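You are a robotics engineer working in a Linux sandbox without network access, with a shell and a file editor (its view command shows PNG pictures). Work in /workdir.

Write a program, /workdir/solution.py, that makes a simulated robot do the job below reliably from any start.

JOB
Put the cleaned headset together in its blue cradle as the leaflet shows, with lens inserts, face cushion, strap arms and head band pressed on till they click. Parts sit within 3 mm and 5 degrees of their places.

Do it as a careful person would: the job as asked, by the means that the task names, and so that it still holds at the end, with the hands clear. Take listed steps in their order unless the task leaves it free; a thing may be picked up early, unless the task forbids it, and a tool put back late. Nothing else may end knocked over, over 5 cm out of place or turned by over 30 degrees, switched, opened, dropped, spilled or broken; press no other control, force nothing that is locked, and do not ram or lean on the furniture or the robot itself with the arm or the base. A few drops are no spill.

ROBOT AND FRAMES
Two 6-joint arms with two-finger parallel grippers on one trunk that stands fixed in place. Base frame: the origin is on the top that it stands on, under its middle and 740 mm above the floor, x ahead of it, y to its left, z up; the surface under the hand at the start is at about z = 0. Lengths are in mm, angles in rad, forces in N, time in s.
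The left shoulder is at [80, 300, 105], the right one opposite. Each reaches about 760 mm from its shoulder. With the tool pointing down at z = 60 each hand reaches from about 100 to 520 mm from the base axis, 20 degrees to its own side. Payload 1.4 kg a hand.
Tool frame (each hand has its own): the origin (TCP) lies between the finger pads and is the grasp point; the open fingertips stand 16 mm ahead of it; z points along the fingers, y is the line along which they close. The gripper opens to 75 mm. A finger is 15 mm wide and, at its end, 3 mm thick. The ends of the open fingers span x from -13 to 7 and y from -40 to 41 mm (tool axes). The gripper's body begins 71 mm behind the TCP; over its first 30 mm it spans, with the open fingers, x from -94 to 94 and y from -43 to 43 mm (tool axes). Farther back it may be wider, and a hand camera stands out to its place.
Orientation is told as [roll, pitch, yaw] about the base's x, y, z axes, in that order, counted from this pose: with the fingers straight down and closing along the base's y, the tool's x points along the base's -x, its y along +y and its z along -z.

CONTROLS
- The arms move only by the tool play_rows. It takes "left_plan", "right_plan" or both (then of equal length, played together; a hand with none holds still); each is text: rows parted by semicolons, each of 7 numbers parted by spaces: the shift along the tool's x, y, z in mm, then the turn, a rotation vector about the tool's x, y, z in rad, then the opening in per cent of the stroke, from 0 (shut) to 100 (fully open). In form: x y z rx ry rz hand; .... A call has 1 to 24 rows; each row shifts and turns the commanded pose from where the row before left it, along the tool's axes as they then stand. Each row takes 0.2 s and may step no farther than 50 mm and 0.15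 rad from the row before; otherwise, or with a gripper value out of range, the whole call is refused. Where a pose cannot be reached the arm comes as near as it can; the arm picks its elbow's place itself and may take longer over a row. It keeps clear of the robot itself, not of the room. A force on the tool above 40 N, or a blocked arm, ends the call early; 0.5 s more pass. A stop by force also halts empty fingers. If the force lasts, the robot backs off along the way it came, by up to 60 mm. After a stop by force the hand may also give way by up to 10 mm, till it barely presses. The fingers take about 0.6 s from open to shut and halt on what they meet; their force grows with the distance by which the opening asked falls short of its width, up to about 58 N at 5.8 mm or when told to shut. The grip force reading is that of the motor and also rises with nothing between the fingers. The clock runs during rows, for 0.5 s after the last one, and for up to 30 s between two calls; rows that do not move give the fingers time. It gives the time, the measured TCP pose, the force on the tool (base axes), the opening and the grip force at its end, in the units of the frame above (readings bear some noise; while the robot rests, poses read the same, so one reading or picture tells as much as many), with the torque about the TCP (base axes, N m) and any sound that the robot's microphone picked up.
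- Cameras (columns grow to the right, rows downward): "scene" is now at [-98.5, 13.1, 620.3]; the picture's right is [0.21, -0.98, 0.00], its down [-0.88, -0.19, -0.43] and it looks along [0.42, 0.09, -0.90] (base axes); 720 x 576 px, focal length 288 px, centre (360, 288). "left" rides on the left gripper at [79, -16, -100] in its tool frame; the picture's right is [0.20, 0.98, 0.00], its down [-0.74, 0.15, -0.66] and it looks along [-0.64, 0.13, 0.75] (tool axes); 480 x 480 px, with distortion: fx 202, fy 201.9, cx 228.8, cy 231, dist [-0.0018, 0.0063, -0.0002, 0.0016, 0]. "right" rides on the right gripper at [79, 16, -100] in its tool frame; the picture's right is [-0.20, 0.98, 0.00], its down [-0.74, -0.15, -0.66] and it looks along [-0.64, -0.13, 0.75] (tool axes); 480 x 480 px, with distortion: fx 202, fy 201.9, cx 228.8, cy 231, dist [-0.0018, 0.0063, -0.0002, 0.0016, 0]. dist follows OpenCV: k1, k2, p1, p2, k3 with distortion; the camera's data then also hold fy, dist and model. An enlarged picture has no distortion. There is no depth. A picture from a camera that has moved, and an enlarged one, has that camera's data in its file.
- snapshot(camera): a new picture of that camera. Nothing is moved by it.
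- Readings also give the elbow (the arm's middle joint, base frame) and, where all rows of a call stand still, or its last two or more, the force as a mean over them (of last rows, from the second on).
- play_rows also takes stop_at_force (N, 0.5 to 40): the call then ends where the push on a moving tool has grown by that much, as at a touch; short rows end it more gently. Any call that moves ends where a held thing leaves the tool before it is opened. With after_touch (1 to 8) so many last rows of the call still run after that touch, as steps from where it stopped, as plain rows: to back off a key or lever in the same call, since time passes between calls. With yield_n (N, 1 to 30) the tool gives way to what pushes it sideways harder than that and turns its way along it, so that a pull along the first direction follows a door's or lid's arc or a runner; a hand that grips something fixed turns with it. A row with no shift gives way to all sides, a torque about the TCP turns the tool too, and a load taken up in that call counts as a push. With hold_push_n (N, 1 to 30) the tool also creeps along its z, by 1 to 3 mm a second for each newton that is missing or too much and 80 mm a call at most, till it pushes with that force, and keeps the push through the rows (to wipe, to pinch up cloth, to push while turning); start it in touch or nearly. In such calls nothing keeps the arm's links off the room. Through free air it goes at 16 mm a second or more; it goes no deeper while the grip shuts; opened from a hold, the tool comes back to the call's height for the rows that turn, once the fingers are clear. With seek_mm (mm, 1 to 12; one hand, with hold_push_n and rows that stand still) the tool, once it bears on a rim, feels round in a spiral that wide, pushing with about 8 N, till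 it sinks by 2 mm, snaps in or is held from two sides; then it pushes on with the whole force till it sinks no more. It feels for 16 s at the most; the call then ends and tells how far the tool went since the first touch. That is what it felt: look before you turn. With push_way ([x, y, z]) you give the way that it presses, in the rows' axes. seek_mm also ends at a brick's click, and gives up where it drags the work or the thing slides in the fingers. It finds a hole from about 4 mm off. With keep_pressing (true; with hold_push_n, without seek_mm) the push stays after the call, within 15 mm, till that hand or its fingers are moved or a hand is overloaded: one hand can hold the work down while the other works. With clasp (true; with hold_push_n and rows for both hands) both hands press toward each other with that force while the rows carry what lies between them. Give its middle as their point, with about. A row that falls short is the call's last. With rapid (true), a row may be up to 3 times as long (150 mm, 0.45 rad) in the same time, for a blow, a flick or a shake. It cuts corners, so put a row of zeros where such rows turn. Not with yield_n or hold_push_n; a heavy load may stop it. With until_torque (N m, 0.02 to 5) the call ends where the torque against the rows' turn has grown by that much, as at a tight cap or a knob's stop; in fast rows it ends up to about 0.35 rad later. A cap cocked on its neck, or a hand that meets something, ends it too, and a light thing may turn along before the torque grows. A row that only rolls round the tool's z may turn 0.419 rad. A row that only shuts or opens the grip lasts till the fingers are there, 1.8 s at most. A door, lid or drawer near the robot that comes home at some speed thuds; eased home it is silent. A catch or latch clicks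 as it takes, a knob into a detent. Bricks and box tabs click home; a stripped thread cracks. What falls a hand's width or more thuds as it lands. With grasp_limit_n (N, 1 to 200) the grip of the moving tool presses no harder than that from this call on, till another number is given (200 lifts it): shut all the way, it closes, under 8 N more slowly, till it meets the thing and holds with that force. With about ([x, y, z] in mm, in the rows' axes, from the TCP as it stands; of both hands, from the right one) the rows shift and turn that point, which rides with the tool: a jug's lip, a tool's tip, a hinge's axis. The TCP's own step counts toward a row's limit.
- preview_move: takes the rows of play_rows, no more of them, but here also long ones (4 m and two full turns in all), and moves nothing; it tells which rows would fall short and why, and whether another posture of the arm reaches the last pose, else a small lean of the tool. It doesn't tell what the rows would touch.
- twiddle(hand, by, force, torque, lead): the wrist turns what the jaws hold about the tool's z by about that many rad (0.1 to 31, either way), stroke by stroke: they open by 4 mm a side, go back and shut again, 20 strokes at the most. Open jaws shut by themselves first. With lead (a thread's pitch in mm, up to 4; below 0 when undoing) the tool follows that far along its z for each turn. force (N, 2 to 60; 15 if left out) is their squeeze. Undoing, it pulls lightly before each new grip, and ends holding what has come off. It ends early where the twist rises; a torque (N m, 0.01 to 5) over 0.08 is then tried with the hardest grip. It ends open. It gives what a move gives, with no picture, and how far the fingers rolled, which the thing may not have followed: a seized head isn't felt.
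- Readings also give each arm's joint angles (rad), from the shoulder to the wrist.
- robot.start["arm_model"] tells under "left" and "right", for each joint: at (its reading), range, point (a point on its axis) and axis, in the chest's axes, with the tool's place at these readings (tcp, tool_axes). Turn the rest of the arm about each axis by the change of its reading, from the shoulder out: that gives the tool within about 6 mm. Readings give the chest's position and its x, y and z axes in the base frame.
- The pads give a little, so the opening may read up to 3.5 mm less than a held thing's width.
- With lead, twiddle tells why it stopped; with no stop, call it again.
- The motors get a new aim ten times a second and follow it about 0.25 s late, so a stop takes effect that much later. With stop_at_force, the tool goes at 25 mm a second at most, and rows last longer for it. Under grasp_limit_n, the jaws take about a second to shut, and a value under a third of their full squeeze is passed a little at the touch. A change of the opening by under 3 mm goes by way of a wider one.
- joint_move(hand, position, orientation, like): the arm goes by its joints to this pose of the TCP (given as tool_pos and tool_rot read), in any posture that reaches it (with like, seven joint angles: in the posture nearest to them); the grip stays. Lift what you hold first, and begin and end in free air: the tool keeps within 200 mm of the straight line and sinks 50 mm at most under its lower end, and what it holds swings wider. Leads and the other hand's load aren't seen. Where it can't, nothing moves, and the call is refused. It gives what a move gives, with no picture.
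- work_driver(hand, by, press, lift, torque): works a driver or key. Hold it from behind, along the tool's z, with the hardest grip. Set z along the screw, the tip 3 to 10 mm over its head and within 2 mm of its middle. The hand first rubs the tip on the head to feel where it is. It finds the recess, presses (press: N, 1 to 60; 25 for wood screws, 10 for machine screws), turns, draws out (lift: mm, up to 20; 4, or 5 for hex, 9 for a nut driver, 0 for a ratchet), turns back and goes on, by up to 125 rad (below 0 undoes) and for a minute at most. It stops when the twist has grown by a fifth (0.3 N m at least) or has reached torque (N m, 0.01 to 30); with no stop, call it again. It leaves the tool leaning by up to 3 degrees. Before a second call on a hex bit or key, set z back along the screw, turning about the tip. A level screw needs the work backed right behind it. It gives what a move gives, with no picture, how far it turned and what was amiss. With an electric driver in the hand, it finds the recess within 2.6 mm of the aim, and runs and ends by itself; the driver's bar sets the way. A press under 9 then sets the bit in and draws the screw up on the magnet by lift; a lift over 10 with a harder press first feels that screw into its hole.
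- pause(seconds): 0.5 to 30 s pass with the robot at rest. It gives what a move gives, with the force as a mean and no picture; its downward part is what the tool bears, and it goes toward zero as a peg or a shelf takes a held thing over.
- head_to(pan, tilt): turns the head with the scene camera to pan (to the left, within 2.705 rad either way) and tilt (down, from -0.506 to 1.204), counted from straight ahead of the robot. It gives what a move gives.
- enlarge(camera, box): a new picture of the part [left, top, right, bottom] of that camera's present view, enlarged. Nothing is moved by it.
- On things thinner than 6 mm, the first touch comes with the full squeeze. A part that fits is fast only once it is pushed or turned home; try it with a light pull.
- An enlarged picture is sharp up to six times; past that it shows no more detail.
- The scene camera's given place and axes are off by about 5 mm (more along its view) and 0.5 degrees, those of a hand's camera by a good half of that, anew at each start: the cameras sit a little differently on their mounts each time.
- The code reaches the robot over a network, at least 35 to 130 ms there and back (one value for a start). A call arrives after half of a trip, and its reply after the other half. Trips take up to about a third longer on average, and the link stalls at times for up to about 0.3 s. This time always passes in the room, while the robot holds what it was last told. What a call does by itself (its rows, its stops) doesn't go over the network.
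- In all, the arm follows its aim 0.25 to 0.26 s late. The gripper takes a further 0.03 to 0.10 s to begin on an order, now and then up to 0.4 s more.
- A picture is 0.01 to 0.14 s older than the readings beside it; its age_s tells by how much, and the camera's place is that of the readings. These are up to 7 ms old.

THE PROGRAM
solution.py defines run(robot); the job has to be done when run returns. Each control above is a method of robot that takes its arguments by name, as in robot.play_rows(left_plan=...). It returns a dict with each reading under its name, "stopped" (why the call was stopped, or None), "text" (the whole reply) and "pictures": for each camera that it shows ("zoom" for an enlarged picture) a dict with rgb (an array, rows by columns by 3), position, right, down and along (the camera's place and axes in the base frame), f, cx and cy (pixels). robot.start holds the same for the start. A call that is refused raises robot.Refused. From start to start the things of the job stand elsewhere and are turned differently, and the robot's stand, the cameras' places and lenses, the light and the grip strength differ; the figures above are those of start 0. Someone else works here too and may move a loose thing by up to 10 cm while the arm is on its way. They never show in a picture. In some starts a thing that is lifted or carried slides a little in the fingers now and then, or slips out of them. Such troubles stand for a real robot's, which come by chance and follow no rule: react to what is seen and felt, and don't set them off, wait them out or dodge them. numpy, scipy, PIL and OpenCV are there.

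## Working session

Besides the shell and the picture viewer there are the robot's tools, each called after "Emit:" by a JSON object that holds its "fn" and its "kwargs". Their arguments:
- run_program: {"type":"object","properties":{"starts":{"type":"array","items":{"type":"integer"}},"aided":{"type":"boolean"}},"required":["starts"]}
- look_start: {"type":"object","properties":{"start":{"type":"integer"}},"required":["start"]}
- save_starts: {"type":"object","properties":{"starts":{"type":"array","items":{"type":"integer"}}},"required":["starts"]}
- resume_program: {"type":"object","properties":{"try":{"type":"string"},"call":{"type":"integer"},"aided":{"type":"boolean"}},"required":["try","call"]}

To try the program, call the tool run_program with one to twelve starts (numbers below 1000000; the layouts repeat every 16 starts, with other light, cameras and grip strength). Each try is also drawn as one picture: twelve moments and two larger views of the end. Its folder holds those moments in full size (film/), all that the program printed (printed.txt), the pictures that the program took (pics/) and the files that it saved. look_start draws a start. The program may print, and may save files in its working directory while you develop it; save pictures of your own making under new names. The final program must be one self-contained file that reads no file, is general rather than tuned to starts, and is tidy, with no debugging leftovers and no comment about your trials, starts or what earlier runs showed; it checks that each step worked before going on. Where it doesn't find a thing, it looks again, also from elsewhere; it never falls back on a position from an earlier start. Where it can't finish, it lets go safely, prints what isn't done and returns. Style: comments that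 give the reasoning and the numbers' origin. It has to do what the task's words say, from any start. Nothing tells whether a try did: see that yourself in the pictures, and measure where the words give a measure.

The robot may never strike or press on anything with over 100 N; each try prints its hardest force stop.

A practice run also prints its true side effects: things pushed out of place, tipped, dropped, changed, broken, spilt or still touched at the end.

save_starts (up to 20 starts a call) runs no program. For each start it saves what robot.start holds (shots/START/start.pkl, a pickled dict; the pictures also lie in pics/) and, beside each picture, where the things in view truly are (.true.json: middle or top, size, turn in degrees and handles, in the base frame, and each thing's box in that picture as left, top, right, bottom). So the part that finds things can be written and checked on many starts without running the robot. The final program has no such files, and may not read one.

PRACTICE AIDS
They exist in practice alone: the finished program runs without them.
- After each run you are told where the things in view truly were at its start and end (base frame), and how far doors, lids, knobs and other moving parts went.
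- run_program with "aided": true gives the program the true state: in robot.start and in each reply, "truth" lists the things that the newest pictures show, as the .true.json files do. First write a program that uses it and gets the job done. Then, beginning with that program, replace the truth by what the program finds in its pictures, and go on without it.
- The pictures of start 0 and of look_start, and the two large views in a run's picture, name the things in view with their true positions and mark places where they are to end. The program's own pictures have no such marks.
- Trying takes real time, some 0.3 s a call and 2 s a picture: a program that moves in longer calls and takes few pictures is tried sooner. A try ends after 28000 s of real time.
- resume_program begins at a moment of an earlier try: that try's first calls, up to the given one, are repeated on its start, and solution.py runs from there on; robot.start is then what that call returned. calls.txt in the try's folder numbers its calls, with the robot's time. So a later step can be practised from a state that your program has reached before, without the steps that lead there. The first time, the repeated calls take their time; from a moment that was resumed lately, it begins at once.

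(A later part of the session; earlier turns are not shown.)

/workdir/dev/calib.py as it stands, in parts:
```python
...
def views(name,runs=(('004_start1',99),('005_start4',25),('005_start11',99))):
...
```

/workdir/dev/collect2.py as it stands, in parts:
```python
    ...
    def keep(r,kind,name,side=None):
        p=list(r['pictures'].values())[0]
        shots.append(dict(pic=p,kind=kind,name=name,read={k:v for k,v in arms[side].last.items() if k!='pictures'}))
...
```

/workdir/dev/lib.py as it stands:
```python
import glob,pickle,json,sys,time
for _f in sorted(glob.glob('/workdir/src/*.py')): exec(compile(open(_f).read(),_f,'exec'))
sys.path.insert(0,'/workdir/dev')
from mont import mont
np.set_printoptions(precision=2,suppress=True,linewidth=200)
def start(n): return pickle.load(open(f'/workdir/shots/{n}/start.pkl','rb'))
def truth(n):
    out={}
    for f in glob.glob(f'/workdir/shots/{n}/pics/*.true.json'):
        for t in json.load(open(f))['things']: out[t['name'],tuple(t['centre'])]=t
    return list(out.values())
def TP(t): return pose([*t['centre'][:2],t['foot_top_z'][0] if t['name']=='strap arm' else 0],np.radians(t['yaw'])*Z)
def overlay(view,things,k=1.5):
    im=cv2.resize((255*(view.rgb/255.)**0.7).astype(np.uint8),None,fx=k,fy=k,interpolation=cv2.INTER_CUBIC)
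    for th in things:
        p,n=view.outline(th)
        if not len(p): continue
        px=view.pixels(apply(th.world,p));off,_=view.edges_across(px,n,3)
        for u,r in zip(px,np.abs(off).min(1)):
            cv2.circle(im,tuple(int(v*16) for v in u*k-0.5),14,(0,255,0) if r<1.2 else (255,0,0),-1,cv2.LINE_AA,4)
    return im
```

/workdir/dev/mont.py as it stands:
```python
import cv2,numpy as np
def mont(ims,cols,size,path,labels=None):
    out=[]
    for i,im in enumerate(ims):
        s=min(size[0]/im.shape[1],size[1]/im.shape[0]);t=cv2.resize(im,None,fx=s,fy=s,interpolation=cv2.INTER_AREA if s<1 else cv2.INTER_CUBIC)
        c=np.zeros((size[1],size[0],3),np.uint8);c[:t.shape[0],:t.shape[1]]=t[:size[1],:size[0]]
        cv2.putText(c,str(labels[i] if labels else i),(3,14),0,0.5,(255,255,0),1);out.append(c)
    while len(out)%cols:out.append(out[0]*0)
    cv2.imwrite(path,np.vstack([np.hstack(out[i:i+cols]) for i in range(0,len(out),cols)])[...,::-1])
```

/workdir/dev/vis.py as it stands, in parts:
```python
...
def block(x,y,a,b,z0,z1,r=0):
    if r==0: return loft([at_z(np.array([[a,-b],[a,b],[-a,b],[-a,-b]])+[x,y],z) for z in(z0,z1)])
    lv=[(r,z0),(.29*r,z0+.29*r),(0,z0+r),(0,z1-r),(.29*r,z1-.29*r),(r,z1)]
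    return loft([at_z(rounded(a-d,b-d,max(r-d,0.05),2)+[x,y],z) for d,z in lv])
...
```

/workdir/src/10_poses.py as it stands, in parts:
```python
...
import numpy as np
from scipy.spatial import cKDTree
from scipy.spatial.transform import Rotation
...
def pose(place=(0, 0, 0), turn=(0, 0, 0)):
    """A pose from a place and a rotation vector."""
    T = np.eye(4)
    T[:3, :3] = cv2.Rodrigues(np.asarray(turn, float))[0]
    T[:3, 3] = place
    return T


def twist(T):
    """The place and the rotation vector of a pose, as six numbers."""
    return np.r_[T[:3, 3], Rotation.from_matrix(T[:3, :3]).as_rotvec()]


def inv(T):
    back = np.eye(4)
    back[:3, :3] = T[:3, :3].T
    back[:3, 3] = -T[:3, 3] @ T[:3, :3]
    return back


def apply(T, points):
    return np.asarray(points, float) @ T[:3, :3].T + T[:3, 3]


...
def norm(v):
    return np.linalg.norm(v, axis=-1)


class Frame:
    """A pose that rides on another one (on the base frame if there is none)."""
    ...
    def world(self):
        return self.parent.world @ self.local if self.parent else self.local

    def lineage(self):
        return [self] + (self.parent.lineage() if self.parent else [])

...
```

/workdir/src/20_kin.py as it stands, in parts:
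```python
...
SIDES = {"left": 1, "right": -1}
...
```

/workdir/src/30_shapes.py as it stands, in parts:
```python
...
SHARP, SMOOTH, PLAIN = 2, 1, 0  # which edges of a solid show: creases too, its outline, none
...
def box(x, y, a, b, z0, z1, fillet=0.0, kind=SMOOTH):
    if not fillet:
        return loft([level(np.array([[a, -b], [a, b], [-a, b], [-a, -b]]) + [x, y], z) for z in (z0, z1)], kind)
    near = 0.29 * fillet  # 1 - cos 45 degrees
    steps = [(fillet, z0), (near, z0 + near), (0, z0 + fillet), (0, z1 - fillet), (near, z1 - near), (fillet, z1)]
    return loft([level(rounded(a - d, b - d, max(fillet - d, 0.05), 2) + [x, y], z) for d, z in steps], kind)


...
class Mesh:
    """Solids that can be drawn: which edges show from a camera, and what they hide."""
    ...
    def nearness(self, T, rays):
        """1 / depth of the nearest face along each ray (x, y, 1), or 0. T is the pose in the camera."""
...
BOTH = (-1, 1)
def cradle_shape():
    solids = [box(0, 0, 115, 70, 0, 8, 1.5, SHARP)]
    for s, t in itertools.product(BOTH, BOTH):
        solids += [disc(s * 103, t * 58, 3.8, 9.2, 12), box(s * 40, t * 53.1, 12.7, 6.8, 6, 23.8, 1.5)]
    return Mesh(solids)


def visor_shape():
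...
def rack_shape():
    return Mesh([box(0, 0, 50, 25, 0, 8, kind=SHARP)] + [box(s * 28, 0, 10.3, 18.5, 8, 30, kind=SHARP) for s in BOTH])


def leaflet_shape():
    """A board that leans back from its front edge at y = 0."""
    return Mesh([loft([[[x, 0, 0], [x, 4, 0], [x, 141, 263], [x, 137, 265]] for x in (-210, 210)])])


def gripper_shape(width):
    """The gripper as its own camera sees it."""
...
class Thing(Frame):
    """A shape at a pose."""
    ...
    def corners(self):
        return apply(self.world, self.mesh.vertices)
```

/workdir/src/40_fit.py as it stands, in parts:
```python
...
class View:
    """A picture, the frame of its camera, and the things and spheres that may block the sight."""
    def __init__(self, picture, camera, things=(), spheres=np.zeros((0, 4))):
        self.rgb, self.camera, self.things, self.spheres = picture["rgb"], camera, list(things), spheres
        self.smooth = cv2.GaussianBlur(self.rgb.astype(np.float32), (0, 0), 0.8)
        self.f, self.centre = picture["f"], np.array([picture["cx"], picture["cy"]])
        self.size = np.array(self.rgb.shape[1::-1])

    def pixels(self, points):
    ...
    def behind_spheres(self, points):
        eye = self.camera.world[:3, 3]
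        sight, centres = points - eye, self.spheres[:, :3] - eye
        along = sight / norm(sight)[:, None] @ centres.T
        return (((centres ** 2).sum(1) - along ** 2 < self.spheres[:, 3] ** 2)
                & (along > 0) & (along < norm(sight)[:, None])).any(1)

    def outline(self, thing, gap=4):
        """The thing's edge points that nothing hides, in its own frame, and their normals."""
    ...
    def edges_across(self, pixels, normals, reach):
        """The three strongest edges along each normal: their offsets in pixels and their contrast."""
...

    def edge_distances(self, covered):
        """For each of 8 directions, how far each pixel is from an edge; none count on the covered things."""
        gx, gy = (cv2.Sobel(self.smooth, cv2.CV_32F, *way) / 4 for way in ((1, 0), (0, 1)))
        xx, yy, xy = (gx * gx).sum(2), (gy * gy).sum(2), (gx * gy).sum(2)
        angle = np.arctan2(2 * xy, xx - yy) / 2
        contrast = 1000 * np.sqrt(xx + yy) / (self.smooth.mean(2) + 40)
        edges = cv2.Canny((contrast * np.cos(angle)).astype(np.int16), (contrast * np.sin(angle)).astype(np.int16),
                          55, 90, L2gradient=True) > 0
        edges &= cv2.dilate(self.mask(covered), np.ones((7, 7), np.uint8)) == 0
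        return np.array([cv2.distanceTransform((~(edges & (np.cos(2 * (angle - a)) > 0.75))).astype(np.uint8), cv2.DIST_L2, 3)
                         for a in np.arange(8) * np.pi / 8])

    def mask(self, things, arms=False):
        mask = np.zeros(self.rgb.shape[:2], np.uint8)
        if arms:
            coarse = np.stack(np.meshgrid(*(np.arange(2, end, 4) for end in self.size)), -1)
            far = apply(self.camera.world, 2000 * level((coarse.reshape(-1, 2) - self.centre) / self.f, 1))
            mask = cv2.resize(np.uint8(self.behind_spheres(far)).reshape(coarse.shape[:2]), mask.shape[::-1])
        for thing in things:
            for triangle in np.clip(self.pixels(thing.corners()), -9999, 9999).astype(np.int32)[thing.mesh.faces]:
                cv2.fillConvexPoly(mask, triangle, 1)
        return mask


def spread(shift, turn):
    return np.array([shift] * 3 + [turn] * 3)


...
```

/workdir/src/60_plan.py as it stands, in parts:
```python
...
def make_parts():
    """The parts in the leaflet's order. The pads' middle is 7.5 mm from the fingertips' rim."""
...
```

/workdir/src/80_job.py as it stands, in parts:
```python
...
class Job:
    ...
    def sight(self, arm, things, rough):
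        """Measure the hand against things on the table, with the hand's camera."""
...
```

```bash
cd /workdir; cp -r src /tmp/src_bak1; python3 - <<'E'
s=open('/workdir/src/40_fit.py').read()
a=s.index('def spread(shift, turn):')
s=s[:a]+'''def spread(shift, turn, pivot=np.eye(4)):
    """The expected error of a pose: its six columns are the twists along and about the pivot's axes."""
    R, place = pivot[:3, :3], pivot[:3, 3]
    return np.block([[R, np.cross(place, R.T).T], [0 * R, R]]) * np.r_[shift * np.ones(3), turn * np.ones(3)]


def level_spread(thing, shift, turn):
    """For a thing that rests on the table: it slides and turns about the upright, and hardly more."""
    upright = inv(thing.world) @ pose(thing.corners().mean(0))
    return spread(np.array([shift, shift, 0.1]), np.array([0.002, 0.002, turn]), upright)


class Fit:
    """Least squares over some frames, each held to where it was by its expected error."""

    def __init__(self, free):
        self.frames = list(free)
        self.before = self.poses()
        self.scale = block_diag(*free.values())  # the unknowns are counted in expected errors
        self.found = {}

    def poses(self):
        return [frame.local for frame in self.frames]

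    def restore(self, poses=None):
        for frame, T in zip(self.frames, poses or self.before):
            frame.local = T

    def shift(self, unknowns):
        self.restore([T @ pose(t[:3], t[3:]) for T, t in zip(self.poses(), (self.scale @ unknowns).reshape(-1, 6))])

    def slopes(self, view, thing, points, normals):
        """How far each point moves along its normal, in pixels, with each unknown."""
        camera = view.camera.world
        points = apply(thing.world, points)
        local = apply(inv(camera), points)
        pull = view.f / local[:, 2:] * np.c_[normals, -(normals * local[:, :2]).sum(1) / local[:, 2]] @ camera[:3, :3].T
        columns = []
        for frame in self.frames:
            sign = (frame in thing.lineage()) - (frame in view.camera.lineage())
            own = sign * pull @ frame.world[:3, :3]
            columns += [own, np.cross(apply(inv(frame.world), points), own)]
        return np.hstack(columns) @ self.scale

    def step(self, terms):
        """One Gauss-Newton step over (slopes, misses, weights) terms."""
        drift = np.concatenate([twist(inv(T) @ frame.local) for T, frame in zip(self.before, self.frames)])
        matrix, target = np.eye(len(drift)), -np.linalg.solve(self.scale, drift)
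        for slopes, misses, weights in terms:
            matrix += slopes.T * weights @ slopes
            target += slopes.T * weights @ misses
        self.shift(np.linalg.solve(matrix, target))

    def rough(self, pairs, covered=()):
        """Search the whole range of expected errors for the poses at which most outline points lie near an edge.

        Thousands of guesses are scored with a wide tolerance; the best 150 then each climb on their own
        as it narrows, so that a near miss on the wrong edges cannot crowd out the right fit.
        """
        rng, sights = np.random.default_rng(0), []
        for view in dict.fromkeys(view for view, _ in pairs):
            outlines = [(thing, *view.outline(thing)) for seen_in, thing in pairs if seen_in is view]
            pixels = np.vstack([view.pixels(apply(thing.world, points)) for thing, points, _ in outlines])
            if len(pixels) < 20:
                continue
            few = np.unique(np.linspace(0, len(pixels) - 1, 200).astype(int))
            normals = np.vstack([normals for _, _, normals in outlines])[few]
            slopes = [np.vstack([self.slopes(view, thing, points, np.tile(way, (len(points), 1)))
                                 for thing, points, _ in outlines])[few] for way in np.eye(2)]
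            ways = np.round(np.arctan2(normals[:, 1], normals[:, 0]) * 8 / np.pi).astype(int) % 8
            hidden = tuple(thing for thing in covered if thing in view.things and (view, thing) not in pairs)
            sights.append((view, hidden, pixels[few].T.astype(np.float32), np.float32(slopes), ways))
        if not sights:
            return self
        stacked = np.vstack([np.vstack(slopes) for _, _, _, slopes, _ in sights])
        gains, directions = np.linalg.eigh(stacked.T @ stacked * 2 / len(stacked))  # pixels squared, by direction
        guesses = 1.3 * rng.standard_normal((6000, 1, len(gains)))
        guesses[0] = 0
        for tolerance in (8, 8, 6, 4, 4, 3, 2, 2):
            scores = -0.5 * (guesses ** 2).sum(-1)
            for view, hidden, pixels, slopes, ways in sights:
                x, y = (np.clip(at + guesses.astype(np.float32) @ slope.T, 0, end - 1).astype(np.int32)
                        for at, slope, end in zip(pixels, slopes, view.size))
                scores += 0.25 * view.edge_nearness(hidden)[tolerance][ways, y, x].sum(-1)
            best = guesses[np.arange(len(guesses)), scores.argmax(1)][np.argsort(-scores.max(1))[:150]]
            strides = np.minimum(0.6 * tolerance / np.sqrt(np.abs(gains) + 1), 0.4)
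            steps = rng.standard_normal((len(best), 30, len(gains))) * strides
            steps[:, 0] = 0
            guesses = best[:, None] + steps @ directions.T
        self.shift(best[0])
        return self

    def fine(self, pairs):
        """Fit (view, thing) pairs, with a reach and a tolerance in pixels that narrow from round to round."""
        for reach, tolerance in ((8, 4), (6, 2), (4, 1.2), (3, 0.8)):
            matches = []
            for view, thing in pairs:
                points, normals = view.outline(thing)
                self.found[view, thing] = np.zeros(0)
                if len(points):
                    pixels = view.pixels(apply(thing.world, points))
                    matches.append((view, thing, points, normals, pixels, *view.edges_across(pixels, normals, reach)))
            for _ in range(4):
                terms = []
                for view, thing, points, normals, pixels, offsets, contrast in matches:
                    misses = offsets - ((view.pixels(apply(thing.world, points)) - pixels) * normals).sum(1)[:, None]
                    weights = contrast / (contrast + 0.15) / (1 + (misses / tolerance) ** 2) ** 2
                    best = np.arange(len(points)), weights.argmax(1)
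                    self.found[view, thing] = misses[best]
                    # Neighbouring points err together, so each counts for less than its own precision;
                    # and a thing that fits badly is probably hidden, so its few matches are chance.
                    credit = 0.5 * np.mean(np.abs(misses[best]) < 2 * tolerance) ** 2
                    terms.append((self.slopes(view, thing, points, normals), misses[best], credit * weights[best] / tolerance))
                self.step(terms)
        return self

    def share(self, things, view=None):
        """The share of the things' visible outline that lies on an edge; 0 if hardly any of it is in sight."""
        misses = np.concatenate([m for (v, thing), m in self.found.items() if thing in things and view in (v, None)] + [[]])
        return np.mean(np.abs(misses) < 1.5) if len(misses) >= 25 else 0.0


'''
a=s.index('    def edge_distances(self, covered):');b=s.index('    def mask(self')
s=s[:a]+'''    def edge_nearness(self, covered):
        """By tolerance and for 8 directions, how near each pixel is to an edge; none count on the covered things."""
        if covered not in self.nearness:
            gx, gy = (cv2.Sobel(self.smooth, cv2.CV_32F, *way) / 4 for way in ((1, 0), (0, 1)))
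            xx, yy, xy = (gx * gx).sum(2), (gy * gy).sum(2), (gx * gy).sum(2)
            angle = np.arctan2(2 * xy, xx - yy) / 2
            contrast = 1000 * np.sqrt(xx + yy) / (self.smooth.mean(2) + 40)
            edges = cv2.Canny(np.int16(contrast * np.cos(angle)), np.int16(contrast * np.sin(angle)), 55, 90, L2gradient=True) > 0
            edges &= cv2.dilate(self.mask(covered), np.ones((7, 7), np.uint8)) == 0
            distances = np.array([cv2.distanceTransform(np.uint8(~(edges & (np.cos(2 * (angle - a)) > 0.75))), cv2.DIST_L2, 3)
                                  for a in np.arange(8, dtype=np.float32) * np.pi / 8])
            self.nearness = {covered: {}}
            for tolerance in (8, 6, 4, 3, 2):
                near = 1 / (1 + (np.minimum(distances, 999) / tolerance) ** 2)
                near -= 0.7 * np.array([cv2.blur(m, (8 * tolerance,) * 2) for m in near])  # clutter earns nothing
                near[:, [0, -1]] = near[:, :, [0, -1]] = 0
                self.nearness[covered][tolerance] = near
        return self.nearness[covered]

    def exposure(self, thing):
        """The share of a thing that is in the picture and not behind an arm."""
        points = apply(thing.world, thing.cloud[::10])
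        pixels = self.pixels(points)
        return np.mean(((pixels > 0) & (pixels < self.size)).all(1) & ~self.behind_spheres(points))

'''+s[b:]
s=s.replace('''        self.size = np.array(self.rgb.shape[1::-1])
''','''        self.size, self.nearness = np.array(self.rgb.shape[1::-1]), {}
''')
open('/workdir/src/40_fit.py','w').write(s)
s=open('/workdir/src/10_poses.py').read()
s=s.replace("from scipy.spatial import cKDTree","from scipy.linalg import block_diag\nfrom scipy.spatial import cKDTree")
open('/workdir/src/10_poses.py','w').write(s)
E
cat > dev/recs.py <<'E'
exec(open('/workdir/dev/lib.py').read())
def recs(run):
    out=[]
    with open(glob.glob(f'/workdir/runs/{run}*/views.pkl')[0],'rb') as f:
        while True:
            try: out.append(pickle.load(f))
            except EOFError: return out
def rebuild(r):
    """frames, things and views of a record"""
    F=dict(head=Frame(np.eye(4),Frame(r['headgiven'])),cradle=Thing('cradle',cradle_shape()),visor=Thing('visor',visor_shape()),leaflet=Thing('leaflet',leaflet_shape()),rack=Thing('rack',rack_shape()))
    for i,p in enumerate(make_parts()):F[f'p{i}']=p
    for s in SIDES: F[s]=Frame(np.eye(4));F[s+'cam']=Frame(np.eye(4));F[s+'grip']=Thing('gripper',gripper_shape(r['arms'][s]['width']))
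    for k,f in F.items():
        f.local=r['local'][k]
        if k!='head': f.parent=F.get(r['parent'][k])
    V=[]
    for v in r['views']:
        w=View(dict(rgb=cv2.imdecode(v['png'],1),f=v['f'],cx=v['cx'],cy=v['cy']),F[v['cam']],[F[t] for t in v['things']],v['spheres']);w.fitted=[F[t] for t in v['fitted']];V.append(w)
    return F,V
E
cat > /tmp/b.py <<'E'
exec(open('/workdir/dev/recs.py').read())
R={r['n']:r for r in recs('012')};ims=[]
for n in (75,77,92,94):
    F,V=rebuild(R[n]);ims+=[cv2.resize(V[0].rgb,None,fx=1.5,fy=1.5),overlay(V[0],V[0].fitted)]
mont([ims[i] for i in (0,1,4,5,6,7)],3,(640,640),'/workdir/pics/v.png',list(range(8)))
E
python3 /tmp/b.py
```

```text
(no output)
```

View /workdir/pics/v.png

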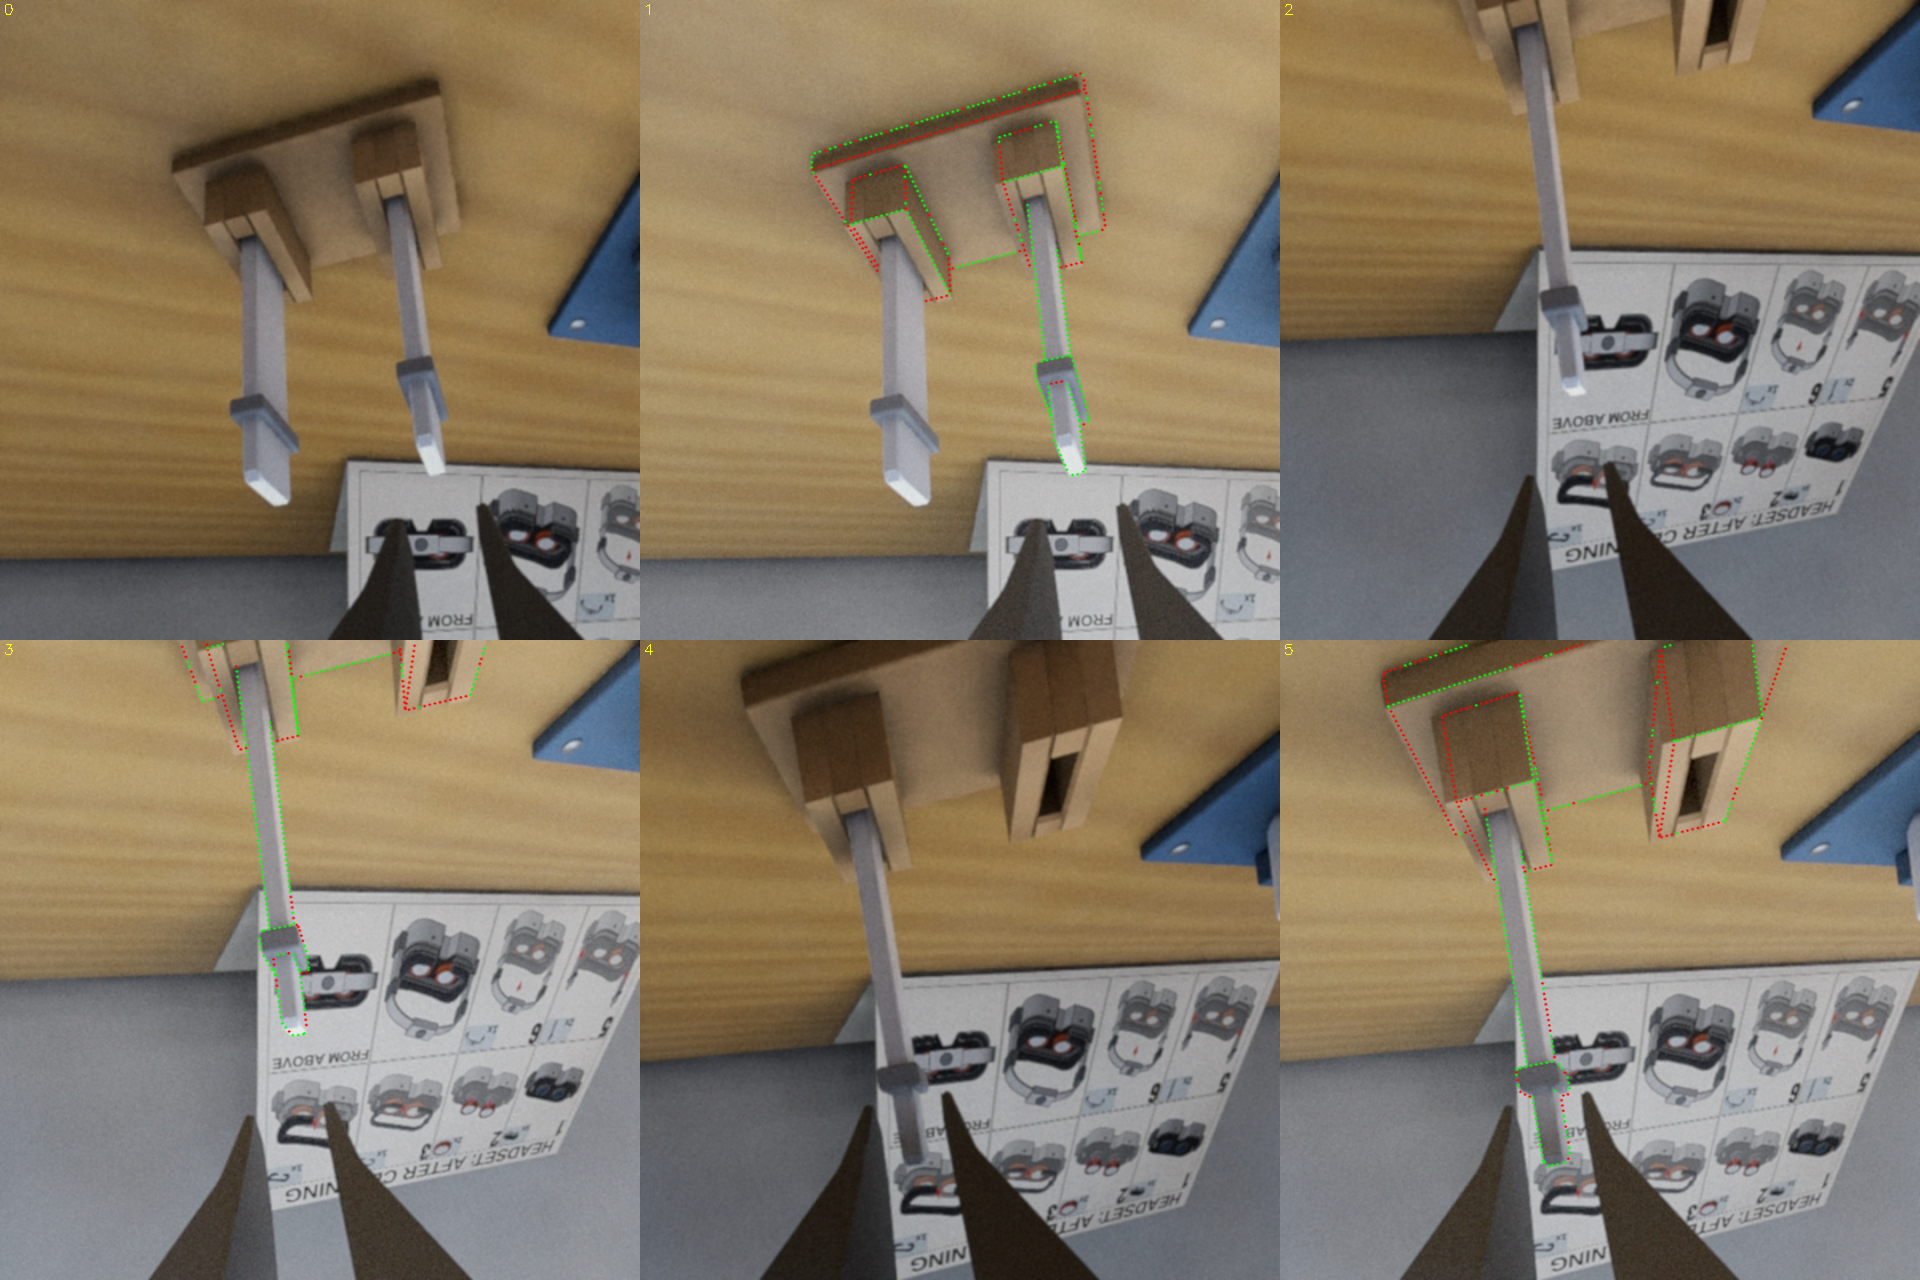

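```bash
cd /workdir; cat > dev/refit.py <<'E'
exec(open('/workdir/dev/recs.py').read())
def refit(cases,target,maker,p,rounds=4):
    """cases: list of (views+things pairs, free dict factory). Gauss-Newton over shape parameters with poses eliminated."""
    names=list(p);x=np.array([p[k] for k in names],float)
    for it in range(rounds):
        H=np.eye(len(x))*0.5;g=np.zeros(len(x));sh=[]
        base=maker(**dict(zip(names,x)));dm=[maker(**dict(zip(names,x+0.1*e))).vertices for e in np.eye(len(x))]
        tree=cKDTree(base.vertices)
        for pairs,free,T in cases:
            T.mesh=base;fit=Fit(free()).fine(pairs);sh.append(fit.share([T]))
            A=[];B=[];r=[];w=[]
            for v,t in pairs:
                pts,n=v.outline(t)
                if not len(pts):continue
                px=v.pixels(apply(t.world,pts));off,c=v.edges_across(px,n,4 if it<2 else 3);tol=2 if it<2 else 1
                W=c/(c+.15)/(1+(off/tol)**2)**2;b=np.arange(len(pts)),W.argmax(1)
                S=np.zeros((len(pts),len(x)))
                if t is T:
                    e=base.vertices[base.edges];d=e[:,1]-e[:,0];u=np.clip(((pts[:,None]-e[None,:,0])*d).sum(-1)/(d*d).sum(-1),0,1)
                    k=norm(e[None,:,0]+u[...,None]*d-pts[:,None]).argmin(1);u=u[np.arange(len(k)),k][:,None]
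                    for j,V in enumerate(dm):
                        q=V[base.edges[k,0]]*(1-u)+V[base.edges[k,1]]*u
                        S[:,j]=((v.pixels(apply(t.world,q))-px)*n).sum(1)/0.1
                A.append(fit.slopes(v,t,pts,n));B.append(S);r.append(off[b]);w.append(W[b]*.5)
            A,B,r,w=np.vstack(A),np.vstack(B),np.concatenate(r),np.concatenate(w)
            M=np.linalg.inv(A.T*w@A+np.eye(A.shape[1]));C=B.T*w@A
            H+=B.T*w@B-C@M@C.T;g+=B.T*w@r
        x=x+np.linalg.solve(H,g);print(np.round(np.mean(sh),3),{k:round(v,2) for k,v in zip(names,x)})
    return dict(zip(names,x))
E
cat > /tmp/b.py <<'E'
exec(open('/workdir/dev/refit.py').read())
cases=[];keep=[]
for r in recs('012'):
    if r['n'] in (75,76,77,92,93,94):
        F,V=rebuild(r);v=V[0];th=[F[k] for k in ('rack','p4','p5','cradle','visor') ]
        def free(F=F): return {F['right']:spread(2,.01),F['rack']:level_spread(F['rack'],1,.02),F['p4']:spread(np.array([1,1,.1]),.02),F['p5']:spread(np.array([1,1,.1]),.02)}
        cases.append(([(v,t) for t in th],free,F['rack']));keep.append((v,th))
def maker(a,b,h,x,ha,hb,hh): return Mesh([box(0,0,a,b,0,h,kind=SHARP)]+[box(s*x,0,ha,hb,h,hh,kind=SHARP) for s in BOTH])
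refit(cases,None,maker,dict(a=50,b=25,h=8,x=28,ha=10.3,hb=18.5,hh=30),7)
mont([overlay(v,th) for v,th in keep],3,(560,560),'/workdir/pics/v.png',list(range(8)))
E
python3 /tmp/b.py
```

```text
0.526 {'a': np.float64(50.19), 'b': np.float64(24.51), 'h': np.float64(9.0), 'x': np.float64(27.86), 'ha': np.float64(10.22), 'hb': np.float64(18.56), 'hh': np.float64(30.83)}
0.636 {'a': np.float64(50.53), 'b': np.float64(24.77), 'h': np.float64(9.15), 'x': np.float64(27.88), 'ha': np.float64(10.2), 'hb': np.float64(19.03), 'hh': np.float64(30.85)}
0.65 {'a': np.float64(50.51), 'b': np.float64(24.64), 'h': np.float64(9.32), 'x': np.float64(27.81), 'ha': np.float64(10.22), 'hb': np.float64(19.0), 'hh': np.float64(31.09)}
0.648 {'a': np.float64(50.52), 'b': np.float64(24.64), 'h': np.float64(9.39), 'x': np.float64(27.79), 'ha': np.float64(10.23), 'hb': np.float64(19.08), 'hh': np.float64(31.18)}
0.656 {'a': np.float64(50.52), 'b': np.float64(24.62), 'h': np.float64(9.47), 'x': np.float64(27.77), 'ha': np.float64(10.26), 'hb': np.float64(19.12), 'hh': np.float64(31.31)}
0.665 {'a': np.float64(50.52), 'b': np.float64(24.63), 'h': np.float64(9.52), 'x': np.float64(27.76), 'ha': np.float64(10.27), 'hb': np.float64(19.18), 'hh': np.float64(31.41)}
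0.672 {'a': np.float64(50.51), 'b': np.float64(24.63), 'h': np.float64(9.58), 'x': np.float64(27.75), 'ha': np.float64(10.28), 'hb': np.float64(19.22), 'hh': np.float64(31.51)}
```

View /workdir/pics/v.png

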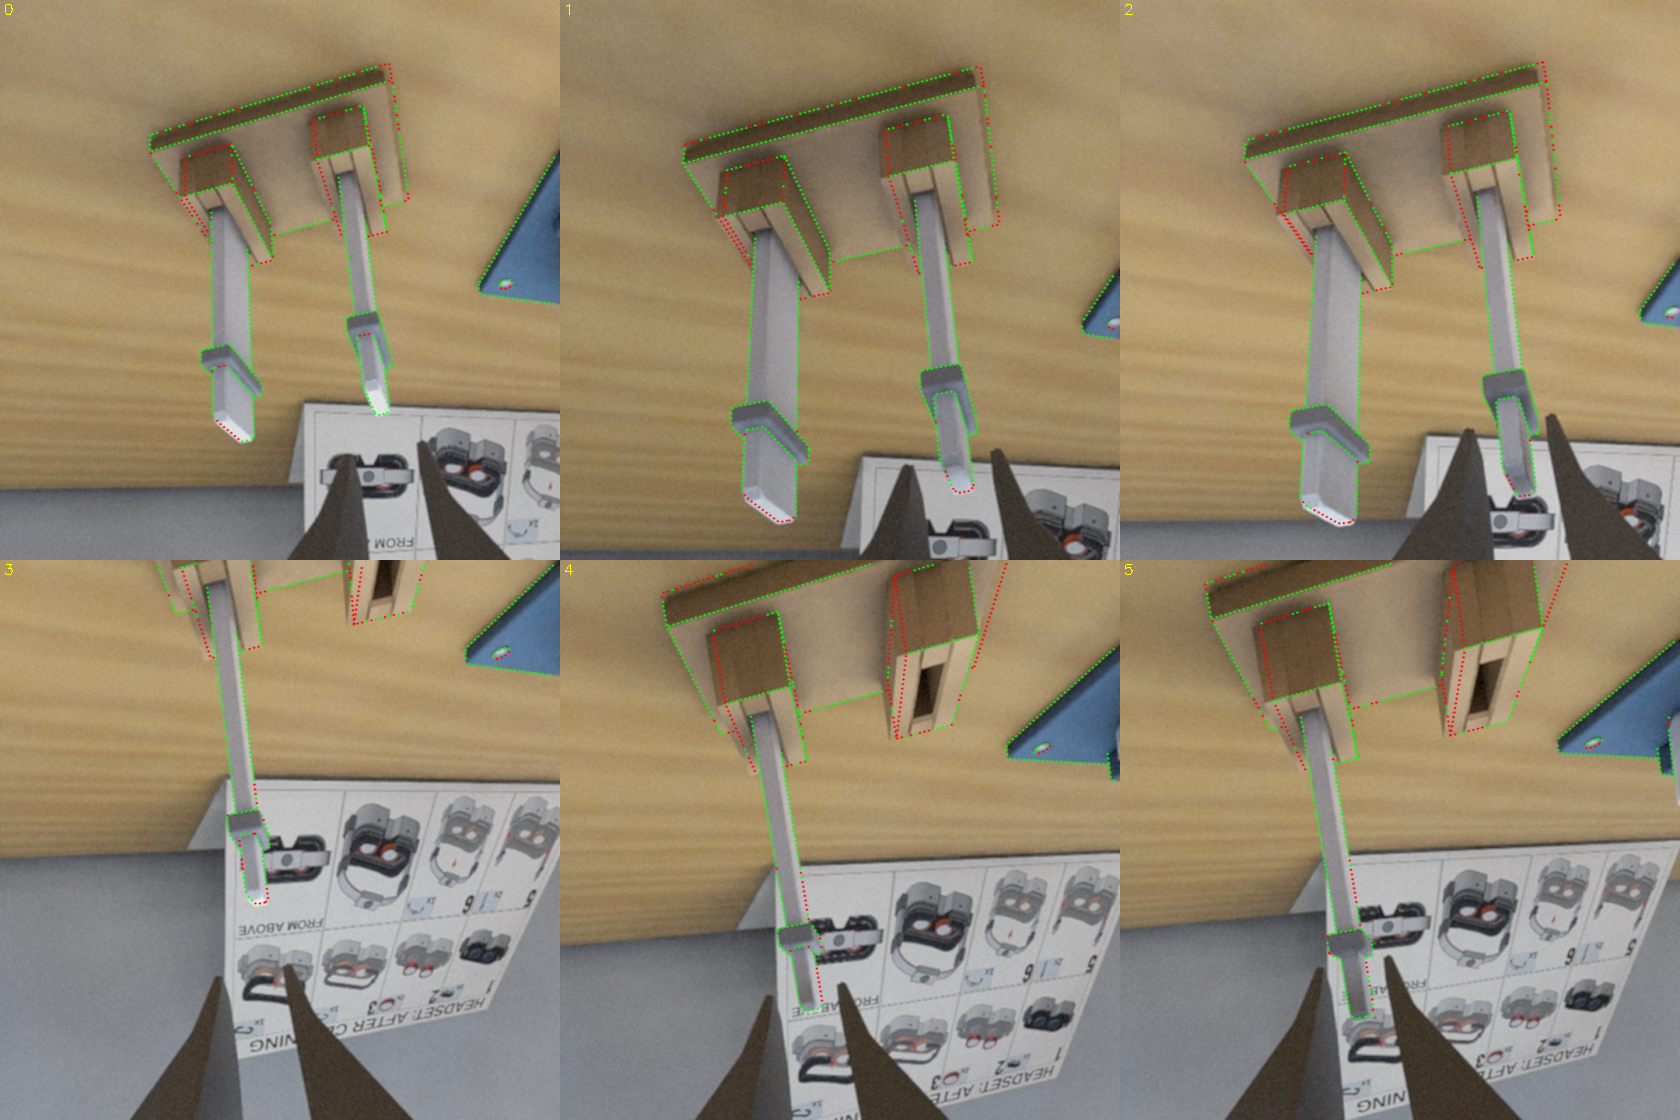

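```bash
cd /workdir; python3 - <<'E'
exec(open('/workdir/dev/lib.py').read())
for t in truth(10): print(t['name'],t['size'] if 'size' in t else t)
s=open('/tmp/b.py').read()
s=s.replace("dict(a=50,b=25,h=8,x=28,ha=10.3,hb=18.5,hh=30),7","dict(a=50,b=25,h=8,x=28,ha=11,hb=19,hh=30),4").replace("def free(F=F)","F['rack'].mesh=maker(50,25,8,28,11,19,30);P=[(v,t) for t in th];Fit({F['right']:spread(2,.01),F['rack']:level_spread(F['rack'],1.5,.02)}).rough(P)\n        def free(F=F)")
l=[x for x in s.split('\n') if x.startswith('def maker')][0]
s=s.replace("cases=[];keep=[]","cases=[];keep=[]\n"+l)
open('/tmp/b.py','w').write(s)
E
python3 /tmp/b.py
```

```text
spacer frame [165.0, 82.0, 10.0]
lens insert [46.0, 46.0, 13.0]
strap arm [12.0, 28.0, 120.0]
lens insert [46.0, 46.0, 13.0]
strap arm [12.0, 28.0, 120.0]
face cushion [165.0, 86.0, 32.0]
head band [196.0, 34.0, 92.0]
slotted block [100.0, 50.0, 30.0]
headset visor [196.0, 92.0, 62.0]
leaflet [420.0, 193.0, 265.0]
0.627 {'a': np.float64(49.82), 'b': np.float64(24.94), 'h': np.float64(8.4), 'x': np.float64(28.0), 'ha': np.float64(11.16), 'hb': np.float64(19.23), 'hh': np.float64(30.34)}
0.65 {'a': np.float64(49.9), 'b': np.float64(25.17), 'h': np.float64(8.34), 'x': np.float64(28.07), 'ha': np.float64(11.42), 'hb': np.float64(19.5), 'hh': np.float64(30.34)}
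0.731 {'a': np.float64(49.82), 'b': np.float64(24.98), 'h': np.float64(8.43), 'x': np.float64(28.01), 'ha': np.float64(11.54), 'hb': np.float64(19.45), 'hh': np.float64(30.51)}
0.826 {'a': np.float64(49.79), 'b': np.float64(24.92), 'h': np.float64(8.49), 'x': np.float64(28.01), 'ha': np.float64(11.67), 'hb': np.float64(19.48), 'hh': np.float64(30.64)}
```

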